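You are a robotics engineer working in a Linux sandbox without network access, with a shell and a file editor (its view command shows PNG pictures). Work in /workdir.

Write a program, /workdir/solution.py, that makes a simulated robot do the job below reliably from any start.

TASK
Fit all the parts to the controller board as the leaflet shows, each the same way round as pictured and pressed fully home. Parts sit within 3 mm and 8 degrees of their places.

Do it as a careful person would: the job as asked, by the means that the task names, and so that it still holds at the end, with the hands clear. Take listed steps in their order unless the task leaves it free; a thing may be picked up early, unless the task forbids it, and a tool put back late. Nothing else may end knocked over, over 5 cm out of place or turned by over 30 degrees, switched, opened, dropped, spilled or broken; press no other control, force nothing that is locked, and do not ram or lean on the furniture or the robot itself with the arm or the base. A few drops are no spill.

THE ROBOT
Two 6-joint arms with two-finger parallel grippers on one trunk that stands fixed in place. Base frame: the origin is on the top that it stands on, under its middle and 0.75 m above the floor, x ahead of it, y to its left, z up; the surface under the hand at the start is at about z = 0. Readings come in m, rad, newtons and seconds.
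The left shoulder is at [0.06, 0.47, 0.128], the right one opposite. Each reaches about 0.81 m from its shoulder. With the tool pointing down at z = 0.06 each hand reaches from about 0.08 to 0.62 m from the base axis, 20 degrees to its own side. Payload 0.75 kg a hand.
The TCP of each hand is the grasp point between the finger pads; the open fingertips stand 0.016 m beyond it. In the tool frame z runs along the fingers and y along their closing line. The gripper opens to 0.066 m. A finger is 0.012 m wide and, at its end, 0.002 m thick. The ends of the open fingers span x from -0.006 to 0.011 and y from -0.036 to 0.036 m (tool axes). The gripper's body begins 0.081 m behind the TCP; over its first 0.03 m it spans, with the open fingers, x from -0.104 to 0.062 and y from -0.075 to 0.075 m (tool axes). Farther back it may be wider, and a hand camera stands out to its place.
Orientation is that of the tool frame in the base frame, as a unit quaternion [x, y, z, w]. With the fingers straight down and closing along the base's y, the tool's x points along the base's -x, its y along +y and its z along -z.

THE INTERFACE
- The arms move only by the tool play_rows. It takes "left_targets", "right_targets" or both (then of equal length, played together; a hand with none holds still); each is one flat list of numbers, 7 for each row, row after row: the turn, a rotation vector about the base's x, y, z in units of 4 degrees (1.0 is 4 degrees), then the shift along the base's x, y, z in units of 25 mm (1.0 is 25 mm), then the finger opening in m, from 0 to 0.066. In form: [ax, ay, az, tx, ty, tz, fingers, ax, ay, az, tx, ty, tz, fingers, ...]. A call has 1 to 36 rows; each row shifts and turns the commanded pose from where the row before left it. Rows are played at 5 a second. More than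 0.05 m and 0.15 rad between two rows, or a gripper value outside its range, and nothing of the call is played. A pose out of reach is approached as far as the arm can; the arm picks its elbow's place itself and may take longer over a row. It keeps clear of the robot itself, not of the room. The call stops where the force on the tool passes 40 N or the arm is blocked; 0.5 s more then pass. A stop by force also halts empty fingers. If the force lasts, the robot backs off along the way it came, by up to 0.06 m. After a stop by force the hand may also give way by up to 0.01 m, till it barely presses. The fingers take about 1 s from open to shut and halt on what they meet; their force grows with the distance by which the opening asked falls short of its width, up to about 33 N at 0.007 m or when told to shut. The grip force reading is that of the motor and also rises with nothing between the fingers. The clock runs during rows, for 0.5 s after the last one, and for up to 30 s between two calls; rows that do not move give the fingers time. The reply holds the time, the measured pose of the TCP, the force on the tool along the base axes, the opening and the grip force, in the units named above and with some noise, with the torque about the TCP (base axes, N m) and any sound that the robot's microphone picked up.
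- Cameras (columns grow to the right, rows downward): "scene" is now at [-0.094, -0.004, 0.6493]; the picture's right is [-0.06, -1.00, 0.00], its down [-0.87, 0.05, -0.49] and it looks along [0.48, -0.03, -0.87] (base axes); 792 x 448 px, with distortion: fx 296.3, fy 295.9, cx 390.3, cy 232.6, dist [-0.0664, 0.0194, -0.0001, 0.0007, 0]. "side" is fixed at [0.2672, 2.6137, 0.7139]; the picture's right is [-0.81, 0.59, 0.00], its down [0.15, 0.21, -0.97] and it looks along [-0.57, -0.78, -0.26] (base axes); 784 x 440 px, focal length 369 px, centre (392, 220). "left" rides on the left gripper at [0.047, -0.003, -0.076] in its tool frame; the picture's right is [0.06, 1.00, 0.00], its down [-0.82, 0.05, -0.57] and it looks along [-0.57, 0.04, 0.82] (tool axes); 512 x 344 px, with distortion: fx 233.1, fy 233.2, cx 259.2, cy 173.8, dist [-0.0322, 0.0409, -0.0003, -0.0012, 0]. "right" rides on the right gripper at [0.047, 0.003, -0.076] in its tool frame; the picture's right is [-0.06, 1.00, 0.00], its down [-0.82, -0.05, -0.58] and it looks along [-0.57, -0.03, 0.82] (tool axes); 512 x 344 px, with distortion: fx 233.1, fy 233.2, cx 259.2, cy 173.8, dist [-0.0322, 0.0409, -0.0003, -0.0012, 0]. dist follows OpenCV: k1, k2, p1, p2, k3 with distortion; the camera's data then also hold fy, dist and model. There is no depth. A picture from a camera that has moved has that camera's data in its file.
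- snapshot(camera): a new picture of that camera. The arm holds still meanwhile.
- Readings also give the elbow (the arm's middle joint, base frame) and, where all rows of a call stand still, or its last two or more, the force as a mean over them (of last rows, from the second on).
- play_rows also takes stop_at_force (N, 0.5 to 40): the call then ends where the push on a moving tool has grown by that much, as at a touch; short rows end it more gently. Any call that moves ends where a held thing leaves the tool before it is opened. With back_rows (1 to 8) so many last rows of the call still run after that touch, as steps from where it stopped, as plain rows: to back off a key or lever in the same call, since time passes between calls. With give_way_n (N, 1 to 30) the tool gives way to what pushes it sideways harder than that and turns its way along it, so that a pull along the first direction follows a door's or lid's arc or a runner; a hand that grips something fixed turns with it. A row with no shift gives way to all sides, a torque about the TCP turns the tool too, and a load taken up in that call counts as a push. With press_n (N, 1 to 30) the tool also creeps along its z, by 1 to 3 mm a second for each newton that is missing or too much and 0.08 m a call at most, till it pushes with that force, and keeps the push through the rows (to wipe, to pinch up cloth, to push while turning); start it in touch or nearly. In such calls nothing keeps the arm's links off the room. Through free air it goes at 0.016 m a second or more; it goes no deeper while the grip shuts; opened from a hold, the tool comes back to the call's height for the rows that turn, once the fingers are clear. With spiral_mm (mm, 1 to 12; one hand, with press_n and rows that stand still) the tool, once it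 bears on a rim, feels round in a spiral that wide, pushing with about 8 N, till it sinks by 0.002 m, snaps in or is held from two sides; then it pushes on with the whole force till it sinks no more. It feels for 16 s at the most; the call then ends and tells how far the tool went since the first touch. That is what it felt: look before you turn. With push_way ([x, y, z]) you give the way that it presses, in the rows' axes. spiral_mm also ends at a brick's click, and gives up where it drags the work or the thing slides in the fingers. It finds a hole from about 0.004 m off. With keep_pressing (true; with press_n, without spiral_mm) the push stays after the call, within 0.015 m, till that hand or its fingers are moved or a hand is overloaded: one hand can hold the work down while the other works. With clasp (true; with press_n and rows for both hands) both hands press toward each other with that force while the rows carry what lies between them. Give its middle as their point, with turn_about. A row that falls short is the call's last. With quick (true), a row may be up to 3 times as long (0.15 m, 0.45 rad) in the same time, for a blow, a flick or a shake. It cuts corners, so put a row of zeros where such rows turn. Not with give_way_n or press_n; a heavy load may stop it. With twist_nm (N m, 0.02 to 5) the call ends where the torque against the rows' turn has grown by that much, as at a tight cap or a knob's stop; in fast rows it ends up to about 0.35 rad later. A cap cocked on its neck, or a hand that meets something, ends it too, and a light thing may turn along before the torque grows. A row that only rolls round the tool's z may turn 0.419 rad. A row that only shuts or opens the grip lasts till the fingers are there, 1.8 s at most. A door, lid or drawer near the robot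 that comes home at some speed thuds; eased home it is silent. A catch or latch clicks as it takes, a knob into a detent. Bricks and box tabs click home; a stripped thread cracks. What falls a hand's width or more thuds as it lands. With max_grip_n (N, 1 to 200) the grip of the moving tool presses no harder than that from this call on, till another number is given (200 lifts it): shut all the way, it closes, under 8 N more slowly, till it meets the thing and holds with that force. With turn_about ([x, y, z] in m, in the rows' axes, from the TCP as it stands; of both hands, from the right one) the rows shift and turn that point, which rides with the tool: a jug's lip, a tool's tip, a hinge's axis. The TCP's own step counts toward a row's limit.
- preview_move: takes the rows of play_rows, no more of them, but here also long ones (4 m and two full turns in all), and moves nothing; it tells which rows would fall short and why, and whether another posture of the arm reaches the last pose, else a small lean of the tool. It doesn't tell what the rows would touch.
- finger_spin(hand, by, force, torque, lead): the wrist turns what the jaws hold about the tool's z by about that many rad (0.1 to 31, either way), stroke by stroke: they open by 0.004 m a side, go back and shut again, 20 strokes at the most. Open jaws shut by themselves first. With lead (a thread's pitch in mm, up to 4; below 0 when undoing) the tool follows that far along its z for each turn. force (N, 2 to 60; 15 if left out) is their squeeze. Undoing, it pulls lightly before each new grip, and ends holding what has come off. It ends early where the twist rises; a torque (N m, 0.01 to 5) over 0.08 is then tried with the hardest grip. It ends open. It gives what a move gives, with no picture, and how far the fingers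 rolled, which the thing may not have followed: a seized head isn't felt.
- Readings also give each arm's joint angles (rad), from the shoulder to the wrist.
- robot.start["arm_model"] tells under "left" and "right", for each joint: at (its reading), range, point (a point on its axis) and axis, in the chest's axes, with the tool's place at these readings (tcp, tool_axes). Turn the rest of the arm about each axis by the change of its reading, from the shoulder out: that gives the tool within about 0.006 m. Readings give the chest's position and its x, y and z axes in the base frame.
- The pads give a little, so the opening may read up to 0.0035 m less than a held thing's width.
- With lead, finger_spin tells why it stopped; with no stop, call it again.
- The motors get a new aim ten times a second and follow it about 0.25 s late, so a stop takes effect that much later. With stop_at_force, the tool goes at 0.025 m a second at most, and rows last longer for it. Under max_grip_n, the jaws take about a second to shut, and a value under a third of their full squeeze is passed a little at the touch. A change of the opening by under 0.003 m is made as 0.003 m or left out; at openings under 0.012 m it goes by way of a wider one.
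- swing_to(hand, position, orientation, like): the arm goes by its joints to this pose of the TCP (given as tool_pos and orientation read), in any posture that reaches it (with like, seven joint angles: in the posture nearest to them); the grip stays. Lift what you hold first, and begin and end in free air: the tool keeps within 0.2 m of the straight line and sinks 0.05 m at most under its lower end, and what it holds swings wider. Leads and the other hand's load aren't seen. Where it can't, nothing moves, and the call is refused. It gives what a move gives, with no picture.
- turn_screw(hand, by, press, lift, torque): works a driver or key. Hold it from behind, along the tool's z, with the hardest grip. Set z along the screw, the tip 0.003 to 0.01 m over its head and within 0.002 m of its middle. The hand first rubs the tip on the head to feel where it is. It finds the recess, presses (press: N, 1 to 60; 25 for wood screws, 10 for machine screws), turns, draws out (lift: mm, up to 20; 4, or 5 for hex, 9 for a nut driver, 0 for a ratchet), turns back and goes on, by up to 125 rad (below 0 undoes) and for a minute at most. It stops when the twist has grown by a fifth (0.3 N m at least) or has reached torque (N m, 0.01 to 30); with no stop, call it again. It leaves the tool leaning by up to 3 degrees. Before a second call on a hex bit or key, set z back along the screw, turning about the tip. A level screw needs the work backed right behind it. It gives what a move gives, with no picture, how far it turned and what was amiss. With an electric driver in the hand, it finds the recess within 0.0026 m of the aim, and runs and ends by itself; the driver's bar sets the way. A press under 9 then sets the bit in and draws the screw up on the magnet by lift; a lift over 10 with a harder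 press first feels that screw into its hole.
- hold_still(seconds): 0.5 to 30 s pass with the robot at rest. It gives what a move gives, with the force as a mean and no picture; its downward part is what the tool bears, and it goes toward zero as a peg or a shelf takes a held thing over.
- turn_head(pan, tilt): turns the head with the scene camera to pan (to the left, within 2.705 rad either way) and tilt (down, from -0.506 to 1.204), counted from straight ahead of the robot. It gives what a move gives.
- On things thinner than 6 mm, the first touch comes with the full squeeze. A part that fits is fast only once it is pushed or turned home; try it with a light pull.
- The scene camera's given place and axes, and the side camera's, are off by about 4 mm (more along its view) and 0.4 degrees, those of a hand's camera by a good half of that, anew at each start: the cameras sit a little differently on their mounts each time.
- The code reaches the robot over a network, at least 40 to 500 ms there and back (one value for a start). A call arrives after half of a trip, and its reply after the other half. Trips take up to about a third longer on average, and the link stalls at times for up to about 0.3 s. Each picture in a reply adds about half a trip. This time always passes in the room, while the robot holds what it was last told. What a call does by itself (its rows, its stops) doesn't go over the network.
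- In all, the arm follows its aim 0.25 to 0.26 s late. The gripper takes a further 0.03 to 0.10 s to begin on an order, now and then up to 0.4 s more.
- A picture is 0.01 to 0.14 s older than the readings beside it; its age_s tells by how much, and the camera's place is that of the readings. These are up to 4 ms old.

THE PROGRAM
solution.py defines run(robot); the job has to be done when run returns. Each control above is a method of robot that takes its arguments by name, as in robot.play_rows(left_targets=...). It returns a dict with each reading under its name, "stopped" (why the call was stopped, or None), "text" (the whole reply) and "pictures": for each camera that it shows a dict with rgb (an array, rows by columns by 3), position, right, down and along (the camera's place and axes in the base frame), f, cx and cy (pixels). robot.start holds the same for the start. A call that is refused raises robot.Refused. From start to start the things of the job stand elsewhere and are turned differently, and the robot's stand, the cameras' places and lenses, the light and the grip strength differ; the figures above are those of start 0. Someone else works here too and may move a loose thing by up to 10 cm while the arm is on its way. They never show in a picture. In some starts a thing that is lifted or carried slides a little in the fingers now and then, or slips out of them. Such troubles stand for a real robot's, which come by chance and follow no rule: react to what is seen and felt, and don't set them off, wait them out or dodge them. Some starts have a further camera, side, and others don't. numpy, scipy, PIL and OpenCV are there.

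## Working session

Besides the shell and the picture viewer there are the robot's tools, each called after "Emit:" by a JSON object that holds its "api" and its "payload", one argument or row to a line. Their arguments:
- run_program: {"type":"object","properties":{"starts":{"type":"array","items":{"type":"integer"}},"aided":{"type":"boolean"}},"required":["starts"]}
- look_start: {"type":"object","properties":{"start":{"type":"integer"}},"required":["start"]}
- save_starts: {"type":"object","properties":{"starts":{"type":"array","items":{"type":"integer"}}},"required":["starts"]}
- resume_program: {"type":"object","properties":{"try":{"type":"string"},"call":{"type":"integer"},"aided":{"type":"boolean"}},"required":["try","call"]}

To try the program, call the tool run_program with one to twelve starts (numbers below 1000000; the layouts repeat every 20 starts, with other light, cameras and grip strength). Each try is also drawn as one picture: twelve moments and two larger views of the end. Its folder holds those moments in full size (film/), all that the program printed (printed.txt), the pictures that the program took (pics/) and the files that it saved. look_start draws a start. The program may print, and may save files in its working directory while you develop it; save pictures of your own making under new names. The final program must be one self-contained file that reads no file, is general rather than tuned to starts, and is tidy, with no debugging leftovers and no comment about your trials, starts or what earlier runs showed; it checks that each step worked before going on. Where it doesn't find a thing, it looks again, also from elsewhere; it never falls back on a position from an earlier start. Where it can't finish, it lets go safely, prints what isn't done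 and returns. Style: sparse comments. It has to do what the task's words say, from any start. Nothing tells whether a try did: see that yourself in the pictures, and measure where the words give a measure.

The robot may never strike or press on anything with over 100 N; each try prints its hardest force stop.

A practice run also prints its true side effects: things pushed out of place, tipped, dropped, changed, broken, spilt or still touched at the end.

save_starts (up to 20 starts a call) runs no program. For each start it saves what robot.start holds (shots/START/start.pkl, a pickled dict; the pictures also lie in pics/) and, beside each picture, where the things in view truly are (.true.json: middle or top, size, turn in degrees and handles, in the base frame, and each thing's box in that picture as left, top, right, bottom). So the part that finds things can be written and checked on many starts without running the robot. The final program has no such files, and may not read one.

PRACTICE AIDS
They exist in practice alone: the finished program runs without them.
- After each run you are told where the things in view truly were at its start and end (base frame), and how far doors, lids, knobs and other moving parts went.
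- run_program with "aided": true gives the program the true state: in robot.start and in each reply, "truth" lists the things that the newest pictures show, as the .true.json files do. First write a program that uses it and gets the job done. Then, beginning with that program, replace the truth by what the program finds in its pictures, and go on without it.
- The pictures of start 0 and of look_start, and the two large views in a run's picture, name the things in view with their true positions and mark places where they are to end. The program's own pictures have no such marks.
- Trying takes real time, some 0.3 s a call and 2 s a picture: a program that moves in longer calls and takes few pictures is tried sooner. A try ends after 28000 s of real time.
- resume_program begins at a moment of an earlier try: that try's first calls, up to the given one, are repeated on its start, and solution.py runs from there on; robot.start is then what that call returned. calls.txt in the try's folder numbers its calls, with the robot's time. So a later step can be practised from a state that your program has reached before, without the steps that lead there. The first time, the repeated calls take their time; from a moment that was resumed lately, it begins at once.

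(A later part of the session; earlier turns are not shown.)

```bash
cd /workdir && wc -l src/*.py dev/*.py && cat src/a_geom.py src/b_shape.py src/c_model.py
```

```text
    72 src/a_geom.py
    72 src/b_shape.py
    97 src/c_model.py
   197 src/d_view.py
    94 src/e_fit.py
   333 src/f_arm.py
   203 src/g_room.py
   144 src/h_find.py
   189 src/j_job.py
    34 dev/base0.py
    15 dev/data.py
     4 dev/dbg.py
    83 dev/devhead.py
    25 dev/exp_a.py
    23 dev/exp_b.py
    37 dev/exp_c.py
    56 dev/exp_d.py
    23 dev/exp_e.py
    12 dev/exp_f.py
     8 dev/exp_g.py
    16 dev/exp_ident.py
    21 dev/exp_m.py
    22 dev/exp_n.py
    46 dev/exp_p.py
    20 dev/exp_q.py
    19 dev/exp_r.py
    30 dev/exp_s.py
    14 dev/exp_survey.py
    23 dev/faces.py
    66 dev/fitboard.py
    45 dev/fitfinger.py
    77 dev/fitparts.py
    29 dev/kin0.py
    12 dev/layouts.py
    53 dev/lib.py
    16 dev/mont.py
    14 dev/others.py
    11 dev/pk.py
    20 dev/sfm.py
    26 dev/t1.py
    24 dev/t10.py
    13 dev/t11.py
     6 dev/t12.py
    15 dev/t13.py
    12 dev/t14.py
     9 dev/t15.py
     8 dev/t16.py
    12 dev/t17.py
    12 dev/t18.py
    34 dev/t19.py
    42 dev/t2.py
    11 dev/t20.py
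     8 dev/t21.py
    18 dev/t22.py
    15 dev/t23.py
    13 dev/t24.py
    16 dev/t25.py
    14 dev/t26.py
    13 dev/t27.py
    28 dev/t28.py
    18 dev/t29.py
    36 dev/t3.py
    25 dev/t4.py
    24 dev/t5.py
    16 dev/t6.py
    43 dev/t7.py
     8 dev/t8.py
    27 dev/t9.py
  2821 total
import cv2
import numpy as np
from scipy.spatial.transform import Rotation

DEG = np.pi / 180
EX, EY, EZ = np.eye(3)


# ---------------------------------------------------------------- poses (4 x 4, millimetres)

def pose(R=None, t=None):
    T = np.eye(4)
    if R is not None:
        T[:3, :3] = R
    if t is not None:
        T[:3, 3] = t
    return T


def turn(w):
    return cv2.Rodrigues(np.asarray(w, float))[0]


def rot(axis, degrees):
    return pose(turn(axis * degrees * DEG))


def shift(x=0.0, y=0.0, z=0.0):
    return pose(t=(x, y, z))


def inv(T):
    return pose(T[:3, :3].T, -T[:3, :3].T @ T[:3, 3])


def apply(T, P):
    return np.asarray(P, float) @ T[:3, :3].T + T[:3, 3]


def rotvec(R):
    return Rotation.from_matrix(R[:3, :3]).as_rotvec()


def gap(A, B):
    """Turn (fixed axes) and shift that lead from pose B to pose A."""
    return np.r_[rotvec(A[:3, :3] @ B[:3, :3].T), A[:3, 3] - B[:3, 3]]


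def nudge(T, d):
    return pose(turn(d[:3]) @ T[:3, :3], T[:3, 3] + d[3:])


def lifted(T, dz):
    return shift(z=dz) @ T


def unit(v):
    return v / (np.linalg.norm(v, axis=-1, keepdims=True) + 1e-12)


def norm(v):
    return float(np.linalg.norm(v))


def wrap(degrees):
    return (degrees + 180) % 360 - 180


def heading(v):
    return np.arctan2(v[1], v[0]) / DEG


# ---------------------------------------------------------------- shapes

COLOURS = dict(
    table=(189, 183, 168), mat=(76, 128, 172), pcb=(50, 133, 76), black=(52, 52, 54), hole=(12, 12, 12),
    silk=(228, 228, 226), metal=(187, 188, 189), gold=(175, 150, 85), red=(205, 47, 42), maroon=(85, 18, 20),
    orange=(215, 135, 44), green=(65, 160, 88), pit=(15, 55, 22), grey=(141, 145, 149), shadow=(50, 50, 52),
    navy=(47, 80, 156), blue=(48, 128, 210))
MATERIAL = {name: i for i, name in enumerate(COLOURS)}
PALETTE = np.array(list(COLOURS.values()), np.float32)
FACES = np.array([EX, -EX, EY, -EY, EZ, -EZ])
CORNERS = np.array([(x, y, z) for x in (-1, 1) for y in (-1, 1) for z in (-1, 1)], float)


def box(colour, x, y, sx, sy, z0, z1, is_round=False):
    return (x, y, (z0 + z1) / 2, sx / 2, sy / 2, (z1 - z0) / 2, MATERIAL[colour], is_round)


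def rod(colour, x, y, diameter, z0, z1):
    return box(colour, x, y, diameter, diameter, z0, z1, True)


def mark(colour, x, y, sx, sy, z):
    return box(colour, x, y, sx, sy, z, z + 0.04)


class Shape:
    """Upright boxes and rods, with points along their edges."""

    def __init__(self, solids, spacing, like=None):
        self.solids = s = np.array(solids, float)
        self.mid, self.half = s[:, :3], s[:, 3:6]
        self.material, self.round = s[:, 6].astype(int), s[:, 7] > 0
        self.corners = self.mid[:, None] + self.half[:, None] * CORNERS
        self.low, self.high = self.corners.min((0, 1)), self.corners.max((0, 1))
        self.centre, self.size = (self.low + self.high) / 2, self.high - self.low
        self.spots = like.spots if like else self.edge_spots(spacing)
        self.owner = self.spots[:, 0].astype(int)
        self.points = self.mid[self.owner] + self.half[self.owner] * self.spots[:, 1:4]
        self.tangents = self.spots[:, 4:]

    def edge_spots(self, spacing):
        spots = []
        for i, half in enumerate(self.half):
            if self.round[i]:
                for a in np.linspace(0, 2 * np.pi, max(6, int(6.3 * half[0] / spacing)), False):
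                    spots += [(i, np.cos(a), np.sin(a), z, -np.sin(a), np.cos(a), 0) for z in (-1, 1)]
                continue
            for k in np.flatnonzero(half > 0.9):
                a, b = (k + 1) % 3, (k + 2) % 3
                n = max(1, round(2 * half[k] / (spacing * max(1, half[k] / 25) ** 0.4)))
                for u in (-1, 1)[int(half[a] < 0.5):]:
                    for v in (-1, 1)[int(half[b] < 0.5):]:
                        for t in (np.arange(n) + 0.5) / n * 2 - 1:
                            p = np.zeros(3)
                            p[[k, a, b]] = t, u * (half[a] >= 0.5), v * (half[b] >= 0.5)
                            spots.append((i, *p, *np.eye(3)[k]))
        return np.array(spots)

    def edges(self, eye):
        """Edge points, their directions and their solids, as seen from a point."""
        P, T, owner = [self.points], [self.tangents], [self.owner]
        for i in np.flatnonzero(self.round & (self.half[:, 2] > 2)):
            d, r = eye[:2] - self.mid[i, :2], self.half[i, 0]
            if norm(d) > 1.1 * r:
                for a in np.arctan2(d[1], d[0]) + np.arccos(r / norm(d)) * np.array([-1, 1]):
                    z = np.linspace(-0.8, 0.8, 6)[:, None] * self.half[i, 2] * EZ
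                    P.append(self.mid[i] + r * np.array([np.cos(a), np.sin(a), 0]) + z)
                    T.append(np.tile(EZ, (6, 1)))
                    owner.append(np.full(6, i))
        return np.vstack(P), np.vstack(T), np.concatenate(owner)


# ---------------------------------------------------------------- the kit
# Everything is reckoned in the board's frame: x to the right, y away from the robot, z up
# from the table. A part's own frame has its origin where it meets the top of its socket.

MAT, RIM, PCB = 6.0, 15.8, 22.4
SOCKETS = dict(  # colour, length, width, height, openings (y, length, width)
    processor=("black", 44.0, 20.6, 8.4, [(-7.62, 38.0, 1.2), (7.62, 38.0, 1.2)]),
    driver=("black", 23.0, 18.0, 8.4, [(-6.35, 19.0, 1.2), (6.35, 19.0, 1.2)]),
    relay=("black", 21.6, 18.0, 10.0, [(-4, 12.6, 1.3), (4, 12.6, 1.3)]),
    fuse=("black", 22.0, 7.5, 9.0, [(0, 15.0, 1.3)]),
    terminal=("green", 23.6, 10.0, 10.0, [(0, 20.0, 6.3)]),
    power=("grey", 13.6, 10.0, 10.0, [(0, 9.9, 6.3)]))
PLACES = [  # in the leaflet's order
    ("processor", -55, 0), ("driver", -62, 43.1), ("driver", -20, 43.1), ("driver", 22, 43.1),
    ("relay", 66, 43.1), ("relay", 66, 0), ("red fuse", -5, 0), ("blue fuse", 30, 0),
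    ("terminal", -66, -42.1), ("terminal", -28, -42.1), ("terminal", 10, -42.1),
    ("power", 42, -42.1), ("knob", 72.1, -42.1)]
HOLDERS = [
    ("processor", -171, 63.5), ("driver", -171, 9.2), ("driver", -171, -45.1),
    ("fuse", -233.4, 63.5), ("fuse", -233.4, 9.2), ("driver", -233.4, -45.1),
    ("relay", 171, 63.5), ("terminal", 171, 9.2), ("terminal", 171, -45.1),
    ("relay", 233.4, 63.5), ("terminal", 233.4, 9.2), ("power", 233.4, -45.1)]


def kit_solids():
    solids = [box("table", 0, 0, 3000, 3000, -9, 0), box("mat", 0, 0.9, 580, 210, 0, MAT)]
    for name, x, y in HOLDERS:
        _, sx, sy, _, openings = SOCKETS[name]
        if name in ("terminal", "power"):
            _, a, b = openings[0]
            solids += [box("black", x + s * (a / 2 + 1.9), y, 3.8, b, MAT, RIM) for s in (-1, 1)]
            solids += [box("black", x, y + s * (b / 2 + 1.9), a + 7.6, 3.8, MAT, RIM) for s in (-1, 1)]
        else:
            solids.append(box("black", x, y, sx + 4, sy + 4, MAT, RIM))
            solids += [mark("hole", x, y + dy, a + 0.5, b + 0.5, RIM) for dy, a, b in openings]
    return solids + [rod("metal", 275 * a, 0.9 + 90 * b, 9, MAT, MAT + 0.5) for a in (-1, 1) for b in (-1, 1)]


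def board_solids():
    solids = [box("metal", 0, 0.9, 199, 139, MAT, 13.3), box("pcb", 0, 0.9, 180.2, 122.1, PCB - 1.6, PCB),
              box("metal", 72.1, -42.1, 12, 12, PCB, PCB + 6), rod("metal", 72.1, -42.1, 5.7, PCB + 6, 38.8)]
    for name, x, y in PLACES[:-1]:
        colour, sx, sy, height, openings = SOCKETS[name.split()[-1]]
        inside = dict(black="hole", green="pit", grey="shadow")[colour]
        solids.append(box(colour, x, y, sx, sy, PCB, PCB + height))
        if name not in ("processor", "driver"):
            solids += [mark(inside, x, y + dy, a, b, PCB + height) for dy, a, b in openings]
        for s in (-1, 1):
            solids += [mark("silk", x + s * (sx / 2 + 1), y, 0.6, sy + 2, PCB),
                       mark("silk", x, y + s * (sy / 2 + 1), sx + 2, 0.6, PCB)]
    for x in (-41, 1, 44):
        solids += [rod("black", x, 20.1, 6.3, PCB, PCB + 7), rod("metal", x, 20.1, 5.3, PCB + 7, PCB + 7.1)]
    return solids + [rod("metal", 85.2 * a, 0.9 + 56.1 * b, 5, PCB, PCB + 1.9) for a in (-1, 1) for b in (-1, 1)]


KIT, BOARD = Shape(kit_solids(), 4), Shape(board_solids(), 4)


# ---------------------------------------------------------------- the parts

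def headers(count, y):
    pins = (np.arange(count) - (count - 1) / 2) * 2.54
    return ([box("black", 0, s * y, count * 2.54 - 0.2, 2.4, 0, 2.4) for s in (-1, 1)]
            + [box("gold", x, s * y, 0.7, 0.7, -6, 0) for s in (-1, 1) for x in pins])


def fuse(colour):
    return ([box(colour, 0, 0, 18.6, 3.9, 0, 10.5), box(colour, 0, 0, 19, 4.75, 10.5, 12.4)]
            + [box("metal", x, 0, 5.2, 0.7, -6.5, 0) for x in (-4.6, 4.6)])


def plug(colour, poles):
    xs = (np.arange(poles) - (poles - 1) / 2) * 5.08
    return ([box(colour, 0, 0, poles * 5.08 + 0.8, 13.5, 0, 13.95), box(colour, 0, 0, poles * 5.08 - 1.2, 5.2, -7.45, 0)]
            + [mark("hole", x, 0, 3, 4.6, 13.95) for x in xs]
            + [box("metal", x, -6.85, 2.8, 0.2, 8.2, 11) for x in xs])


SOLIDS = {
    "processor": [box("navy", 0, 0, 44, 18.4, 2.4, 4), box("metal", 5.6, 0, 19.9, 15.8, 4, 9.35),
                  box("metal", -18, 0, 6.3, 8, 4, 7.4), box("silk", -9.5, 0, 4, 5.9, 4, 6.3)] + headers(15, 7.62),
    "driver": [box("red", 0, 0, 20.2, 15, 2.4, 4), box("red", 2.4, 0, 14, 12.8, 4, 17),
               box("metal", -7.4, 0, 4.6, 8.8, 4, 8.4)] + headers(8, 6.35)
    + [box("maroon", 2.4, y, 14.08, 1.5, 7.3, 17.04) for y in (-4.5, -1.5, 1.5, 4.5)],
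    "relay": [box("orange", 0, 0, 19.9, 15.45, 0, 23.9)]
    + [box("metal", x, y, 4.85, 0.8, -8.1, 0) for x in (-3.62, 3.62) for y in (-4, 4)],
    "red fuse": fuse("red"), "blue fuse": fuse("blue"), "terminal": plug("green", 4), "power": plug("grey", 2),
    "knob": [rod("black", 0, 0, 16.8, 0, 15.6), rod("metal", 0, 0, 13.2, 15.6, 16)]}
SHAPES = {name: Shape(solids, 1.5) for name, solids in SOLIDS.items()}
DEPTH = {name: 9.8 if name == "knob" else -shape.low[2] for name, shape in SHAPES.items()}


def seat(place):
    name, x, y = place
    return shift(x, y, 29.0 if name == "knob" else PCB + SOCKETS[name.split()[-1]][3])
```

```bash
cd /workdir && cat src/d_view.py src/e_fit.py
```

```text
# ---------------------------------------------------------------- seeing

class View:
    """An undistorted picture and the pose T of the camera that took it."""
    maps = {}

    def __init__(self, picture):
        rgb = np.ascontiguousarray(picture["rgb"], np.float32)
        self.h, self.w = rgb.shape[:2]
        self.f = np.array([picture["f"], picture.get("fy", picture["f"])], float)
        self.c = np.array([picture["cx"], picture["cy"]], float)
        dist = np.array(picture.get("dist", np.zeros(5)), float)
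        key = (*self.f, *self.c, *dist)
        if key not in self.maps:
            K = np.array([[self.f[0], 0, self.c[0]], [0, self.f[1], self.c[1]], [0, 0, 1]])
            u, v = cv2.initUndistortRectifyMap(K, dist, None, K, (self.w, self.h), cv2.CV_32FC1)
            inside = (u > 1) & (v > 1) & (u < self.w - 2) & (v < self.h - 2)
            inside[[0, -1]] = inside[:, [0, -1]] = False
            self.maps[key] = u, v, inside
        u, v, inside = self.maps[key]
        self.rgb = cv2.remap(rgb, u, v, cv2.INTER_CUBIC, borderMode=cv2.BORDER_REPLICATE).clip(0, 255)
        self.clear = inside.astype(np.uint8)
        U, _, V = np.linalg.svd(np.array([picture[k] for k in ("right", "down", "along")], float).T)
        self.T = pose(U @ V, 1000 * np.array(picture["position"], float))

    def pixel(self, local):
        return local[..., :2] / np.maximum(local[..., 2:], 1.0) * self.f + self.c

    def project(self, P):
        return self.pixel(apply(inv(self.T), P))

    def rays(self, uv):
        return np.concatenate([(uv - self.c) / self.f, np.ones(uv.shape[:-1] + (1,))], -1)

    def ground(self, uv, z):
        d = self.rays(np.asarray(uv, float)) @ self.T[:3, :3].T
        return self.T[:3, 3] + d * ((z - self.T[2, 3]) / np.minimum(d[..., 2:], -1e-3))

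    def sample(self, uv, image=None, mode=cv2.INTER_LINEAR):
        uv = np.ascontiguousarray(uv, np.float32)
        out = cv2.remap(self.rgb if image is None else image, uv[None] if uv.ndim == 2 else uv, None, mode)
        return out[0] if uv.ndim == 2 else out

    def shows(self, uv):
        return self.sample(uv, self.clear, cv2.INTER_NEAREST) > 0


class Hits:
    """What the rays through pixels uv meet first among bodies, a list of (shape, pose)."""

    def __init__(self, view, bodies, uv):
        size = uv.shape[:-1]
        uv = uv.reshape(-1, 2)
        n = len(uv)
        rays = view.rays(uv).T.astype(np.float32)
        depth = np.full(n, np.inf, np.float32)
        body, solid, face = np.full(n, -1), np.full(n, -1), np.full(n, 4)
        material, up = np.zeros(n, int), np.ones(n, np.float32)
        order = np.argsort(uv[:, 0], kind="stable")
        us, vs = uv[order].T
        for b, (shape, T) in enumerate(bodies):
            M = inv(T) @ view.T
            corners = apply(inv(M), shape.corners)
            px = view.pixel(corners)
            low, high = px.min(1), px.max(1)
            cut = corners[..., 2].min(1) < 1
            low[cut], high[cut] = -1e9, 1e9
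            first, last = np.searchsorted(us, low[:, 0]), np.searchsorted(us, high[:, 0])
            todo = np.flatnonzero((last > first) & (corners[..., 2].max(1) > 1))
            if not len(todo):
                continue
            D = M[:3, :3].astype(np.float32) @ rays + np.float32(1e-9)
            ups = FACES @ T[2, :3]
            for i in todo:
                v = vs[first[i]:last[i]]
                k = order[first[i]:last[i]][(v >= low[i, 1]) & (v <= high[i, 1])]
                if not len(k):
                    continue
                d = D[:, k]
                o = (M[:3, 3] - shape.mid[i]).astype(np.float32)[:, None]
                middle, reach = -o / d, shape.half[i].astype(np.float32)[:, None] / np.abs(d)
                if shape.round[i]:
                    a = d[0] ** 2 + d[1] ** 2
                    middle[:2] = -(o[0] * d[0] + o[1] * d[1]) / a
                    root = middle[0] ** 2 - (o[0] ** 2 + o[1] ** 2 - shape.half[i, 0] ** 2) / a
                    reach[:2] = np.sign(root) * np.sqrt(np.abs(root))
                enter = middle - reach
                near = enter.max(0)
                hit = (near < (middle + reach).min(0)) & (near > 0) & (near < depth[k])
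                k, axis = k[hit], enter[:, hit].argmax(0)
                side = 2 * axis + (D[axis, k] > 0)
                if shape.round[i]:
                    side[axis < 2] = 0
                depth[k], body[k], solid[k], face[k] = near[hit], b, i, side
                material[k], up[k] = shape.material[i], ups[side]
        self.depth, self.body, self.solid, self.face, self.material, self.up = (
            a.reshape(size) for a in (depth, body, solid, face, material, up))

    def colours(self):
        return PALETTE[self.material] * (0.58 + 0.3 * self.up + 0.12 * self.up ** 2)[..., None]


ACROSS = np.arange(-4.25, 4.3, 0.5)
TAPS = np.arange(-3, 3.1, 1.0)
TAPER = np.exp(-0.5 * (TAPS / 2.2) ** 2)


class Edges:
    """The visible edges of some of the bodies, each with the colours expected across it."""

    def __init__(self, view, bodies, chosen, learn=False, most=900):
        self.view = view
        parts = []
        for b in chosen:
            shape, T = bodies[b]
            P, tangent, owner = shape.edges(apply(inv(T), view.T[:3, 3]))
            parts.append((apply(T, P), tangent @ T[:3, :3].T, np.full(len(P), b), owner, np.arange(len(P)),
                          np.arange(len(P)) >= len(shape.points)))
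        P, tangent, body, owner, index, outline = map(np.concatenate, zip(*parts))
        uv, depth = view.project(P), apply(inv(view.T), P)[:, 2]
        along = (view.project(P + 0.1 * tangent) - uv) * depth[:, None] / (0.1 * view.f[0])
        normal = unit(along) @ [[0, 1], [-1, 0]]
        k = np.flatnonzero((depth > 20) & (np.linalg.norm(along, axis=1) > 0.3)
                           & view.shows(uv + 4 * normal) & view.shows(uv - 4 * normal))
        if len(k):
            h = Hits(view, bodies, uv[k, None] + normal[k, None] * np.array([[-0.25], [0.25]]))
            own = (h.body == body[k, None]) & (h.solid == owner[k, None])
            own &= np.abs(h.depth - depth[k, None]) < (0.9 + 0.006 * depth + 3 * outline)[k, None]
            k = k[own.any(1)]
        if len(k) > most:
            k = k[np.linspace(0, len(k) - 1, most).astype(int)]
        self.count = len(k)
        self.P, self.normal, self.body, self.index = P[k], normal[k], body[k], index[k]
        self.tangent, self.owner = tangent[k], owner[k]
        if not self.count:
            return
        across = uv[k, None] + normal[k, None] * ACROSS[:, None]
        h = Hits(view, bodies, across)
        colours = h.colours()
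        if learn:
            colours = self.learn(h, colours, view.sample(across), view.shows(across))
        x = (TAPS[:, None] - (ACROSS[1:] + ACROSS[:-1]) / 2) / 0.95
        self.pattern = np.einsum("tk,nkc->ntc", np.exp(-0.5 * x * x) * 0.42, np.diff(colours, axis=1))
        self.pattern *= TAPER[:, None]
        self.contrast = np.linalg.norm(self.pattern, axis=(1, 2))
        self.pattern /= self.contrast[:, None, None] + 1e-6

    @staticmethod
    def learn(hits, colours, seen, shown):
        """Replace nominal colours by those that the picture has inside each kind of face."""
        kind = ((hits.body + 1) * len(PALETTE) + hits.material) * 6 + hits.face
        inner = shown.copy()
        for s in (1, 2, 3):
            inner[:, s:] &= kind[:, s:] == kind[:, :-s]
            inner[:, :-s] &= kind[:, s:] == kind[:, :-s]
        if not inner.any():
            return colours
        colours = colours * np.median((seen[inner] + 8) / (colours[inner] + 8), axis=0)
        for k in np.unique(kind[inner]):
            found = seen[inner & (kind == k)]
            trust = len(found) / (len(found) + 4)
            colours[kind == k] += trust * (np.median(found, axis=0) - colours[kind == k])
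        return colours

    def responses(self, P, reach):
        """How well the picture fits each pattern at whole-pixel offsets along the normal."""
        uv = self.view.project(P)
        steps = np.arange(-reach - 3.5, reach + 3.6)
        line = uv[:, None] + self.normal[:, None] * steps[:, None]
        side = (self.normal @ [[0, 1], [-1, 0]])[:, None]
        seen = sum(self.view.sample(line + s * side) for s in (-1, 0, 1)) / 3
        shown = self.view.shows(line)
        slope = np.diff(seen, axis=1) * (shown[:, 1:] & shown[:, :-1])[..., None]
        window = np.lib.stride_tricks.sliding_window_view(slope, len(TAPS), axis=1) * TAPER
        dot = np.einsum("nsct,ntc->ns", window, self.pattern)
        power = np.einsum("nsct,nsct->ns", window, window)
        return uv, dot / np.sqrt(power + 25), np.sqrt(power)

    def match(self, P, reach):
        """For each edge point: where along its normal the picture has it, and how surely."""
        uv, fit, strength = self.responses(P, reach + 1)
        offset = np.arange(-reach, reach + 1)
        mid, before, after = fit[:, 1:-1], fit[:, :-2], fit[:, 2:]
        sure = (mid.clip(0.45) - 0.45) / 0.55 * strength[:, 1:-1] / (strength[:, 1:-1] + 10)
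        sure *= (mid >= before) & (mid > after) & (self.contrast > 4)[:, None]
        n, k = np.arange(len(P)), (sure * np.exp(-(offset / (reach + 0.5)) ** 2)).argmax(1)
        fine = 0.5 * (before - after)[n, k] / np.minimum((before + after - 2 * mid)[n, k], -1e-4)
        return np.sum(uv * self.normal, 1) + offset[k] + fine.clip(-0.5, 0.5), sure[n, k]

    def slopes(self, P):
        """Pixels along each normal for a millimetre of motion of its point."""
        view = self.view
        c = apply(inv(view.T), P)
        n = self.normal * view.f / c[:, 2:]
        return np.c_[n, -np.sum(n * c[:, :2], 1) / c[:, 2]] @ view.T[:3, :3].T


# ---------------------------------------------------------------- fitting poses to pictures

def stiffness(degrees, millimetres, axes=np.eye(3)):
    """How firmly a pose is believed, given its spread about and along some axes."""
    A = np.kron(np.eye(2), axes)
    return A @ np.diag(np.r_[np.ones(3) * degrees * DEG, np.ones(3) * millimetres] ** -2.0) @ A.T


class Fit:
    """Moves the frame T, and some bodies with it, till their edges lie on those in the views."""

    def __init__(self, views, bodies, chosen, T, prior, reaches, belief=None, most=700):
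        belief = T if belief is None else belief
        rides = {b: inv(T) @ bodies[b][1] for b in chosen}
        moved = np.inf
        for step, reach in enumerate(reaches):
            if moved > 1.5:
                now = [(shape, T @ rides[b] if b in rides else P) for b, (shape, P) in enumerate(bodies)]
                edges = [Edges(v, now, chosen, learn=step > 0, most=most) for v in views]
                edges = [(E, apply(inv(T), E.P)) for E in edges if E.count > 3]
                moved = np.inf if step == 0 else 0
            rows = [(np.zeros((0, 6)), np.zeros(0), np.zeros(0), np.zeros(0))]
            for E, local in edges:
                P = apply(T, local)
                found, sure = E.match(P, reach)
                s = E.slopes(P)
                rows.append((np.c_[np.cross(P - T[:3, 3], s), s], found - np.sum(E.view.project(P) * E.normal, 1),
                             sure, np.minimum(E.contrast / 20, 1)))
            J, miss, sure, plain = map(np.concatenate, zip(*rows))
            d, off = np.zeros(6), gap(belief, T)
            for width in (0.8 * reach, 0.5 * reach, 0.3 * reach):
                w = sure / (1 + ((miss - J @ d) / width) ** 2) ** 2
                self.information = J.T @ (J * w[:, None]) / (0.25 * reach) ** 2
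                d = np.linalg.solve(self.information + prior, J.T @ (w * miss) / (0.25 * reach) ** 2 + prior @ off)
            T = nudge(T, d)
            moved += np.abs(J @ d).max(initial=0)
        self.T, self.count = T, len(miss)
        self.support = float(np.sum(sure * np.exp(-(miss - J @ d) ** 2)))
        self.quality = self.support / (plain.sum() + 3)


def best_shift(edges, reach):
    """The shift in pixels that lays most edges on the picture's."""
    _, fit, strength = edges.responses(edges.P, 2 * reach)
    good = ((fit.clip(0.45) - 0.45) * strength / (strength + 10)).astype(np.float32)
    good = cv2.GaussianBlur(good, (9, 1), 0.7 + reach / 15)
    shifts = np.mgrid[-reach:reach + 1, -reach:reach + 1].reshape(2, -1)
    k = np.rint(edges.normal @ shifts).astype(int) + 2 * reach
    votes = np.take_along_axis(good, k, 1).sum(0) * (1 - 0.1 * np.sum(shifts ** 2, 0) / reach ** 2)
    return shifts[:, votes.argmax()]


def locate(view, bodies, chosen, tool, prior, search=0):
    """Correct the camera's pose by bodies of known place; the fit's pose is that of the tool."""
    mount, belief = inv(tool) @ view.T, tool
    if search:
        edges = Edges(view, bodies, chosen, most=400)
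        if edges.count > 20:
            du, dv = best_shift(edges, search) / view.f
            view.T = view.T @ pose(turn([dv, -du, 0]))
            tool = view.T @ inv(mount)
    reaches = (8, 6, 4, 3, 2, 2) if search > 8 else (4, 3, 2, 2)
    fit = Fit([view], bodies, chosen, tool, prior, reaches, tool @ inv(belief) @ tool)
    fit.T = tool @ inv(fit.T) @ tool
    view.T = fit.T @ mount
    return fit


def find_kit(view):
    """The flat motion that brings the kit, as this view has it, to the origin."""
    cell = 5.0
    X, Y = np.meshgrid(np.arange(-600, 600, cell), np.arange(-600, 600, cell))
    local = apply(inv(view.T), np.stack([X, Y, np.full_like(X, 16)], -1))
    uv = view.pixel(local)
    shown = view.shows(uv) & (local[..., 2] > 20)
    r, g, b = np.log(view.sample(uv) + 10).transpose(2, 0, 1)
    blue = shown & (b - r > 0.3) & (b > g)
    green = shown & (g - r > 0.25) & (g - b > 0.15)
    plain = shown & ~blue & ~green
    best = (-np.inf, None)
    u, v = np.meshgrid(np.arange(-70, 71) * cell, np.arange(-70, 71) * cell)
    for yaw in range(-30, 31, 3):
        x, y = np.abs(apply(rot(EZ, -yaw), np.stack([u, v, u], -1))[..., :2]).transpose(2, 0, 1)
        board, plate = (x < 90) & (y < 61), (x < 100) & (y < 70)
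        mat, rim = (x < 290) & (y < 105), (x < 320) & (y < 135)
        mat, rim = 1.0 * (mat & ~plate), 1.0 * (rim & ~mat)
        score = sum(cv2.filter2D(found.astype(np.float32), -1, weights.astype(np.float32), borderType=0)
                    for found, weights in ((blue, mat - rim - board), (green, 3 * board - 2 * mat), (plain, -mat)))
        k = score.argmax()
        if score.flat[k] > best[0]:
            best = score.flat[k], rot(EZ, -yaw) @ shift(-X.flat[k], -Y.flat[k])
    return best[1]
```

```bash
cd /workdir && cat src/f_arm.py
```

```text
# ---------------------------------------------------------------- the arms

class Trouble(Exception):
    """A step didn't work out."""


SHOULDER = dict(left=np.array([60, 470, 128.0]), right=np.array([60, -470, 128.0]))
AXES = np.array([EZ, EY, EY, EZ, EY, EZ])
LINKS = np.array([(0, 0, 0), (59.5, 0, 300), (0, 0, 300), (0, 0, 0), (0, 0, 0), (0, 0, 199.7)])
LOWEST = np.array([-3.05, -1.815, 0.035, -3.05, -1.83, -3.05])
HIGHEST = np.array([3.05, 1.22, 3.107, 3.05, 2.2, 3.05])


def forward(side, q):
    """The tool's pose in the base frame, and its turn and shift for a turn of each joint."""
    R, p, axes, points = np.eye(3), SHOULDER[side], [], []
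    for axis, angle, link in zip(AXES, q, LINKS):
        axes.append(R @ axis)
        points.append(p)
        R = R @ turn(axis * angle)
        p = p + R @ link
    return pose(R, p), np.c_[axes, np.cross(axes, p - np.array(points))].T


def inverse(side, T):
    """Joint angles for a pose in the base frame, with the elbow up and the wrist bent down."""
    w = T[:3, 3] - LINKS[5, 2] * T[:3, 2] - SHOULDER[side]
    upper, fore, kink = norm(LINKS[1]), LINKS[2, 2], np.arctan2(LINKS[1, 0], LINKS[1, 2])
    c = (w @ w - upper ** 2 - fore ** 2) / (2 * upper * fore)
    if abs(c) > 1:
        return None
    bend, waist = np.arccos(c), np.arctan2(w[1], w[0])
    lean = np.arctan2(norm(w[:2]), w[2]) - np.arctan2(fore * np.sin(bend), upper + fore * np.cos(bend)) - kink
    M = (turn(EZ * waist) @ turn(EY * (lean + bend + kink))).T @ T[:3, :3]
    return np.array([waist, lean, bend + kink, np.arctan2(M[1, 2], M[0, 2]),
                     np.arccos(M[2, 2].clip(-1, 1)), np.arctan2(M[2, 1], -M[2, 0])])


# The finger on the tool's +y side, with y counted from half the opening.
TIP = np.array([3.3, 0, 15.8])
WEDGE = np.array([(-1.55, 0.1, 15.8), (8.2, 0.1, 15.8), (8.2, 1.9, 15.8), (-23.6, 6.15, -45), (15.35, 17.7, -20),
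                  (-29.5, 7.8, -62), (22, 32, -52), (-25, 36, -62), (26, 5, -45)])
KNUCKLE = np.array([(x, y, z) for y in (7, 32) for x, z in ((28, -50), (32, -54), (33.5, -59), (33, -70), (-27, -70))])
OUTLINE = [(3, 0, np.linspace(0, 0.95, 16)), (0, 1, np.linspace(0.25, 0.75, 4)), (2, 4, np.linspace(0.06, 1, 10))]


def both_fingers(points, opening):
    return [(points + EY * opening / 2) * (1, s, 1) for s in (-1, 1)]


def hide_fingers(view, mount, opening):
    covered = np.zeros_like(view.clear)
    for points in both_fingers(WEDGE, opening) + both_fingers(KNUCKLE, opening):
        hull = cv2.convexHull(np.rint(view.pixel(apply(inv(mount), points))).astype(np.int32))
        cv2.fillConvexPoly(covered, hull, 1)
    view.clear = view.clear & (1 - cv2.dilate(covered, np.ones((3, 3), np.uint8)))


def measure_mount(shots, nominal):
    """Where the camera sits on the gripper, from the fingers' outline in (view, opening) pairs."""
    P = np.vstack([WEDGE[a] + t[:, None] * (WEDGE[b] - WEDGE[a]) for a, b, t in OUTLINE])
    Q = np.vstack([WEDGE[a] + (t[:, None] - 0.001) * (WEDGE[b] - WEDGE[a]) for a, b, t in OUTLINE])
    mount, prior = nominal, stiffness(0.2, 2.0)
    for reach in (18, 12, 7, 4, 3, 3):
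        H, g = prior.copy(), prior @ gap(nominal, mount)
        steps = np.arange(-reach - 2, reach + 2.1, 0.5)
        for view, opening in shots:
            for s, p, q in zip((-1, 1), both_fingers(P, opening), both_fingers(Q, opening)):
                c = apply(inv(mount), p)
                uv = view.pixel(c)
                outward = s * unit(view.pixel(apply(inv(mount), q)) - uv) @ [[0, 1], [-1, 0]]
                grey = view.sample(uv[:, None] + outward[:, None] * steps[:, None]).mean(2)
                dark = np.minimum.accumulate(grey[:, ::-1], axis=1)[:, ::-1] ** 0.5
                rise = (dark[:, 4:] - dark[:, :-4]) * (grey[:, :-4] < np.median(grey[:, 0]) + 40)
                n, k = np.arange(len(p)), rise[:, 2:-2].argmax(1) + 2
                peak = np.stack([(grey[n, k + j + 4] - grey[n, k + j]).clip(1e-3) for j in range(-2, 3)], 1)
                miss = steps[k + 2] + peak @ np.arange(-1, 1.1, 0.5) / peak.sum(1)
                w = (rise[n, k] > 0.8) * view.shows(uv) / (1 + (miss / (0.4 * reach)) ** 2) / (0.2 * reach) ** 2
                m = outward * view.f / c[:, 2:]
                slope = np.c_[m, -np.sum(m * c[:, :2], 1) / c[:, 2]] @ mount[:3, :3].T
                J = np.c_[np.cross(slope, p - mount[:3, 3]), -slope]
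                H += J.T @ (J * w[:, None])
                g += J.T @ (w * miss)
        mount = nudge(mount, np.linalg.solve(H, g))
    return mount


class Rig:
    """Where the robot stands and how its joints misread, learned from located pictures."""
    SPREAD = np.r_[[2.5 * DEG] * 6, [0.25 * DEG] * 3, [0.7] * 3, [0.7] * 3, [0.3 * DEG] * 2]

    def __init__(self):
        self.first = rot(EZ, 90) @ shift(-330)
        self.spread = np.r_[0.1 * DEG, 0.1 * DEG, 20 * DEG, 150, 150, 1.0, self.SPREAD, self.SPREAD]
        self.x = np.zeros(len(self.spread))
        self.covariance = np.diag(self.spread ** 2)
        self.sightings = []

    @staticmethod
    def slots(side):
        return 6 + len(Rig.SPREAD) * (side == "right") + np.arange(len(Rig.SPREAD))

    @property
    def stand(self):
        """The base frame as seen from the board."""
        return nudge(self.first, self.x[:6])

    def model(self, side, q):
        """The tool's true pose for joint readings q, and how it depends on the unknowns."""
        slots, stand = self.slots(side), self.stand
        x = self.x[slots]
        load = forward(side, q)[1][5, 1:3] / 200 + (2.2, 1.0)
        T, J = forward(side, q + x[:6] + np.r_[0, x[15:] * load, 0, 0, 0])
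        T = stand @ shift(*x[12:15]) @ T @ pose(turn(x[6:9]), x[9:12])
        A, B = np.kron(np.eye(2), stand[:3, :3]), np.kron(np.eye(2), T[:3, :3])
        D = np.zeros((6, len(self.x)))
        D[:, :6] = np.eye(6)
        D[3:, :3] = np.cross(np.eye(3), T[:3, 3] - stand[:3, 3]).T
        D[:, slots] = np.c_[A @ J, B, A[:, 3:], A @ J[:, 1:3] * load]
        return T, D

    def learn(self, side, q, T, information):
        noise = np.linalg.inv(information + stiffness(20, 200)) + np.linalg.inv(stiffness(0.15, 0.6))
        self.sightings.append([side, q, T, np.linalg.inv(noise)])
        self.sightings = self.sightings[:20] + self.sightings[20:][-60:]
        for _ in range(3 if len(self.sightings) < 12 else 1):
            H, g = np.diag(self.spread ** -2.0), -self.x / self.spread ** 2
            for s, angles, seen, W in self.sightings:
                at, D = self.model(s, angles)
                miss = gap(seen, at)
                w = 1 if len(self.sightings) < 12 else 1 / (1 + miss @ W @ miss / 30)
                H += w * D.T @ W @ D
                g += w * D.T @ W @ miss
            self.covariance = np.linalg.inv(H)
            self.x += self.covariance @ g

    def doubt(self, side, q):
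        D = self.model(side, q)[1]
        return D @ self.covariance @ D.T + np.linalg.inv(stiffness(0.2, 0.9))


def hand_pose(point, yaw, lean):
    """The tool with its fingertips' middle at a point.

    At yaw 0 the camera is on the robot's side; a positive lean tips the hand toward the camera.
    """
    return shift(*point) @ rot(EZ, 90 + yaw) @ rot(EY, 180 - lean) @ shift(*-TIP)


def band(side, q):
    """How far each joint's aim has to lead it before it slides."""
    reach = abs(forward(side, q)[1][5, 1]) / 500
    return np.array([1.5 + reach, 1.0 + 13 * reach ** 2, 5, 3.0, 3.2, 2.3]) / 1000


def between(side, a, b, ease=False):
    """Joint angles from a to b, near enough to each other for a row each."""
    J = np.stack([forward(side, a + t * (b - a))[1] @ (b - a) for t in (0, 0.25, 0.5, 0.75, 1)])
    angle, length = np.linalg.norm(J[:, :3], axis=1).max(), np.linalg.norm(J[:, 3:], axis=1).max()
    n = int(max(angle / 0.115, length / 33)) + 1
    ts = list(np.arange(1, n) / n)
    if ease:
        ts += [1 - left / length for left in (17, 9, 4.5, 2, 0.7) if left < 0.7 * length / n]
    return [a + t * (b - a) for t in ts + [1]]


class Hand:
    """One arm with its gripper and camera."""
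    SAG = np.array([0, 0.9, 0.9, 0, 0, 0])
    SPRING = np.array([43, 265, 227, 10.4, 37, 10.4]) * 1000

    def __init__(self, robot, rig, side):
        self.robot, self.rig, self.side = robot, rig, side
        self.opening, self.heard, self.stopped = 66.0, "", None
        self.lag, self.drift, self.seen_at = np.zeros((3, 6))
        self.note(robot.start)
        view = View(robot.start["pictures"][side])
        self.mount = measure_mount([(view, self.width)], inv(forward(side, self.q)[0]) @ view.T)

    def note(self, reply):
        side = self.side
        a, s = reply[side + "_joint angles"], 1 if side == "right" else -1
        q = np.array([s * a[0], a[1], a[3], s * a[4], a[5], s * a[6]])
        read = pose(Rotation.from_quat(reply[side + "_orientation"]).as_matrix(),
                    1000 * np.array(reply[side + "_tool_pos"]))
        T, J = forward(side, q)
        A = J.T * np.array([1000, 1000, 1000, 10, 10, 10]) ** 2
        self.q = q + np.linalg.solve(A @ J + np.eye(6) * 1600 ** 2, A @ gap(read, T))
        self.width, self.squeeze = 1000 * reply[side + "_opening"], reply[side + "_grasp_force"]
        self.force = self.rig.stand[:3, :3] @ reply[side + "_force"]

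    def pose_at(self, q):
        near = np.exp(-np.sum((q - self.seen_at) ** 2) / 0.5 ** 2)
        return nudge(self.rig.model(self.side, q)[0], near * self.drift)

    @property
    def tool(self):
        return self.pose_at(self.q)

    def rough_angles(self, T):
        q = inverse(self.side, inv(self.rig.stand) @ T)
        return None if q is None else q - self.rig.x[self.rig.slots(self.side)[:6]]

    def angles(self, T):
        """The joint readings at which the tool truly has the pose T, or None."""
        q = self.rough_angles(T)
        for _ in range(3):
            if q is not None:
                q = inverse(self.side, forward(self.side, q)[0] @ inv(self.pose_at(q)) @ T)
        return q

    def slopes(self, point):
        """Turn and shift of a point that rides with the tool, for a turn of each joint."""
        J = np.kron(np.eye(2), self.rig.stand[:3, :3]) @ forward(self.side, self.q)[1]
        J[3:] += np.cross(J[:3].T, point - self.tool[:3, 3]).T
        return J

    def send(self, steps, **options):
        """Play turns and shifts in the base frame. The robot rounds each shift to 0.1 mm."""
        steps = np.array(steps, float)
        steps[:, 3:] = np.diff(np.cumsum(steps[:, 3:], 0).round(1), axis=0, prepend=0)
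        rows = np.c_[steps / np.repeat([4 * DEG, 25], 3), np.full(len(steps), self.opening / 1000)]
        for first in range(0, len(rows), 36):
            reply = self.robot.play_rows(**{self.side + "_targets": rows[first:first + 36].ravel().tolist()}, **options)
            self.heard += "".join(line for line in reply["text"].splitlines() if line.startswith("heard"))
            self.stopped = reply["stopped"]
            if self.stopped:
                break
        self.note(reply)

    def play(self, aims, opening=None, **options):
        """Lead the arm's aim through joint angles, one to a row."""
        self.opening = self.opening if opening is None else opening
        sag = self.SAG * band(self.side, self.q)
        poses = [forward(self.side, q - sag)[0] for q in [self.q + self.lag] + list(aims)]
        self.send([gap(B, A) for A, B in zip(poses, poses[1:])], **options)

    def slide(self, shifts):
        """Shift the aim without any turn, which the arm follows with the least scatter."""
        shifts = np.array(shifts, float) @ self.rig.stand[:3, :3]
        aim = self.q + self.lag
        aim += np.linalg.solve(forward(self.side, aim)[1], np.r_[0, 0, 0, shifts.sum(0)])
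        self.send(np.c_[0 * shifts, shifts])
        self.lag = np.zeros(6) if self.stopped else aim - self.q

    def go(self, *goals, ease=True, opening=None, touching=False, **options):
        """Move through joint angles, with each joint's aim ahead of it by its friction."""
        start, q, lag, aims, travel = self.q, self.q, self.lag, [], np.zeros(6)
        for goal in goals:
            width = band(self.side, goal)
            ahead = np.where(np.abs(goal - q) > 0.0005 + 0.2 * width, np.sign(goal - q) * width, lag.clip(-width, width))
            leg = between(self.side, q, goal, ease and goal is goals[-1])
            aims += [(q + leg[0] + lag + ahead) / 2] * bool(np.abs(ahead - lag).max() > 0.004) + [a + ahead for a in leg]
            travel += np.abs(goal - q)
            q, lag = goal, ahead
        self.play(aims + aims[-1:], opening, **options)
        moved, stuck = self.q - start, (aims[-1] - self.q).clip(-width, width)
        self.lag = np.where(travel > 0.025, lag, np.where(np.abs(moved) > 0.002, np.sign(moved) * width, stuck))
        if touching:
            self.lag = aims[-1] - self.q
        if self.stopped:
            self.lag = np.zeros(6)

    def near(self, T):
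        """Joint angles for a pose close by. The shoulder's friction is large, so it isn't reversed for little."""
        q = self.angles(T)
        if q is None:
            raise Trouble("out of reach")
        d = q - self.q
        if d[1] * self.lag[1] <= 0 and abs(d[1]) < 0.009:
            J = self.slopes(apply(self.tool, TIP)) / np.array([0.6 * DEG] * 3 + [0.3, 0.3, 1.2])[:, None]
            free = [0, 2, 3, 4, 5]
            d[free], d[1] = d[free] + np.linalg.lstsq(J[:, free], J[:, 1] * d[1], rcond=None)[0], 0
        return self.q + d

    def miss(self, T):
        return gap(self.tool @ shift(*TIP), T @ shift(*TIP))

    def reach(self, T, flat=1.0, height=2.0, degrees=1.0, tries=3):
        """Bring the fingertips to a pose close by, within some millimetres sideways and in height."""
        for _ in range(tries):
            self.go(self.near(T))
            miss = self.miss(T)
            log('      reach', miss * S6)  # dev
            if self.stopped or (norm(miss[3:5]) < flat and abs(miss[5]) < height and norm(miss[:3]) < degrees * DEG):
                break

    def grip(self, opening):
        self.play([self.q + self.lag], opening)

    def lean_on(self, point, force):
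        """Aim beyond what the tool touches, by as much as the joints yield to a downward force there."""
        start, goal = self.q + self.lag, self.q - force * self.slopes(point)[5] / self.SPRING
        goal[1] += band(self.side, self.q)[1] * (force > 0)
        self.play([start + t * (goal - start) for t in (0.4, 0.75, 1, 1)])
        self.lag = np.zeros(6) if self.stopped else goal - self.q

    def peck(self, q, beyond):
        """Rise a little, set all joints but the shoulder to q, and let the shoulder alone come down.

        The other joints come from the same side each time and then stick, so a miss repeats itself.
        """
        width, way = band(self.side, q), np.array([1, 0, 1, 1, -1, 1])
        down = -1 / forward(self.side, q)[1][5, 1]
        back, ahead, rest = q - way * (1.6 * width + 0.002), q + way * width, q + (0, 0, width[2], 0, 0, 0)
        top = min(q[1] - 8 * down, self.q[1] - 3 * down)
        steps = [(self.q, self.q[1] - width[1]), (self.q, top - width[1]), (back, top - width[1]), (back, top - width[1]),
                 ((q + ahead) / 2, top), (ahead, top), (ahead, top), (rest, top + width[1])]
        steps += [(rest, q[1] + width[1] + down * d) for d in (-4, -1, beyond / 3, 0.7 * beyond, beyond, beyond) if d <= beyond]
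        aims = [np.r_[others[0], shoulder, others[2:]] for others, shoulder in steps]
        self.play(aims)
        self.lag = np.zeros(6) if self.stopped else aims[-1] - self.q

    def look(self, bodies, fixed):
        """Take a picture and place its camera by the things of known place in it."""
        view = View(self.robot.snapshot(camera=self.side)["pictures"][self.side])
        hide_fingers(view, self.mount, self.width)
        T, doubt = self.rig.model(self.side, self.q)[0], self.rig.doubt(self.side, self.q)
        spread = np.sqrt(np.diag(doubt))
        pixels = 300 * (norm(spread[:3]) + norm(spread[3:]) / 150)
        view.T = T @ self.mount
        if norm(spread[3:]) > 60:
            T = find_kit(view) @ T
            view.T, doubt = T @ self.mount, np.linalg.inv(stiffness(4, 25))
        fit = locate(view, bodies, fixed, T, np.linalg.inv(doubt), int(min(pixels, 25)))
        view.located = fit.quality > 0.35 and fit.support > 25
        if view.located:
            self.rig.learn(self.side, self.q, fit.T, fit.information)
            self.seen_at, self.drift = self.q, gap(fit.T, self.rig.model(self.side, self.q)[0])
        view.T, view.fit = self.tool @ self.mount, fit
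        return view
```

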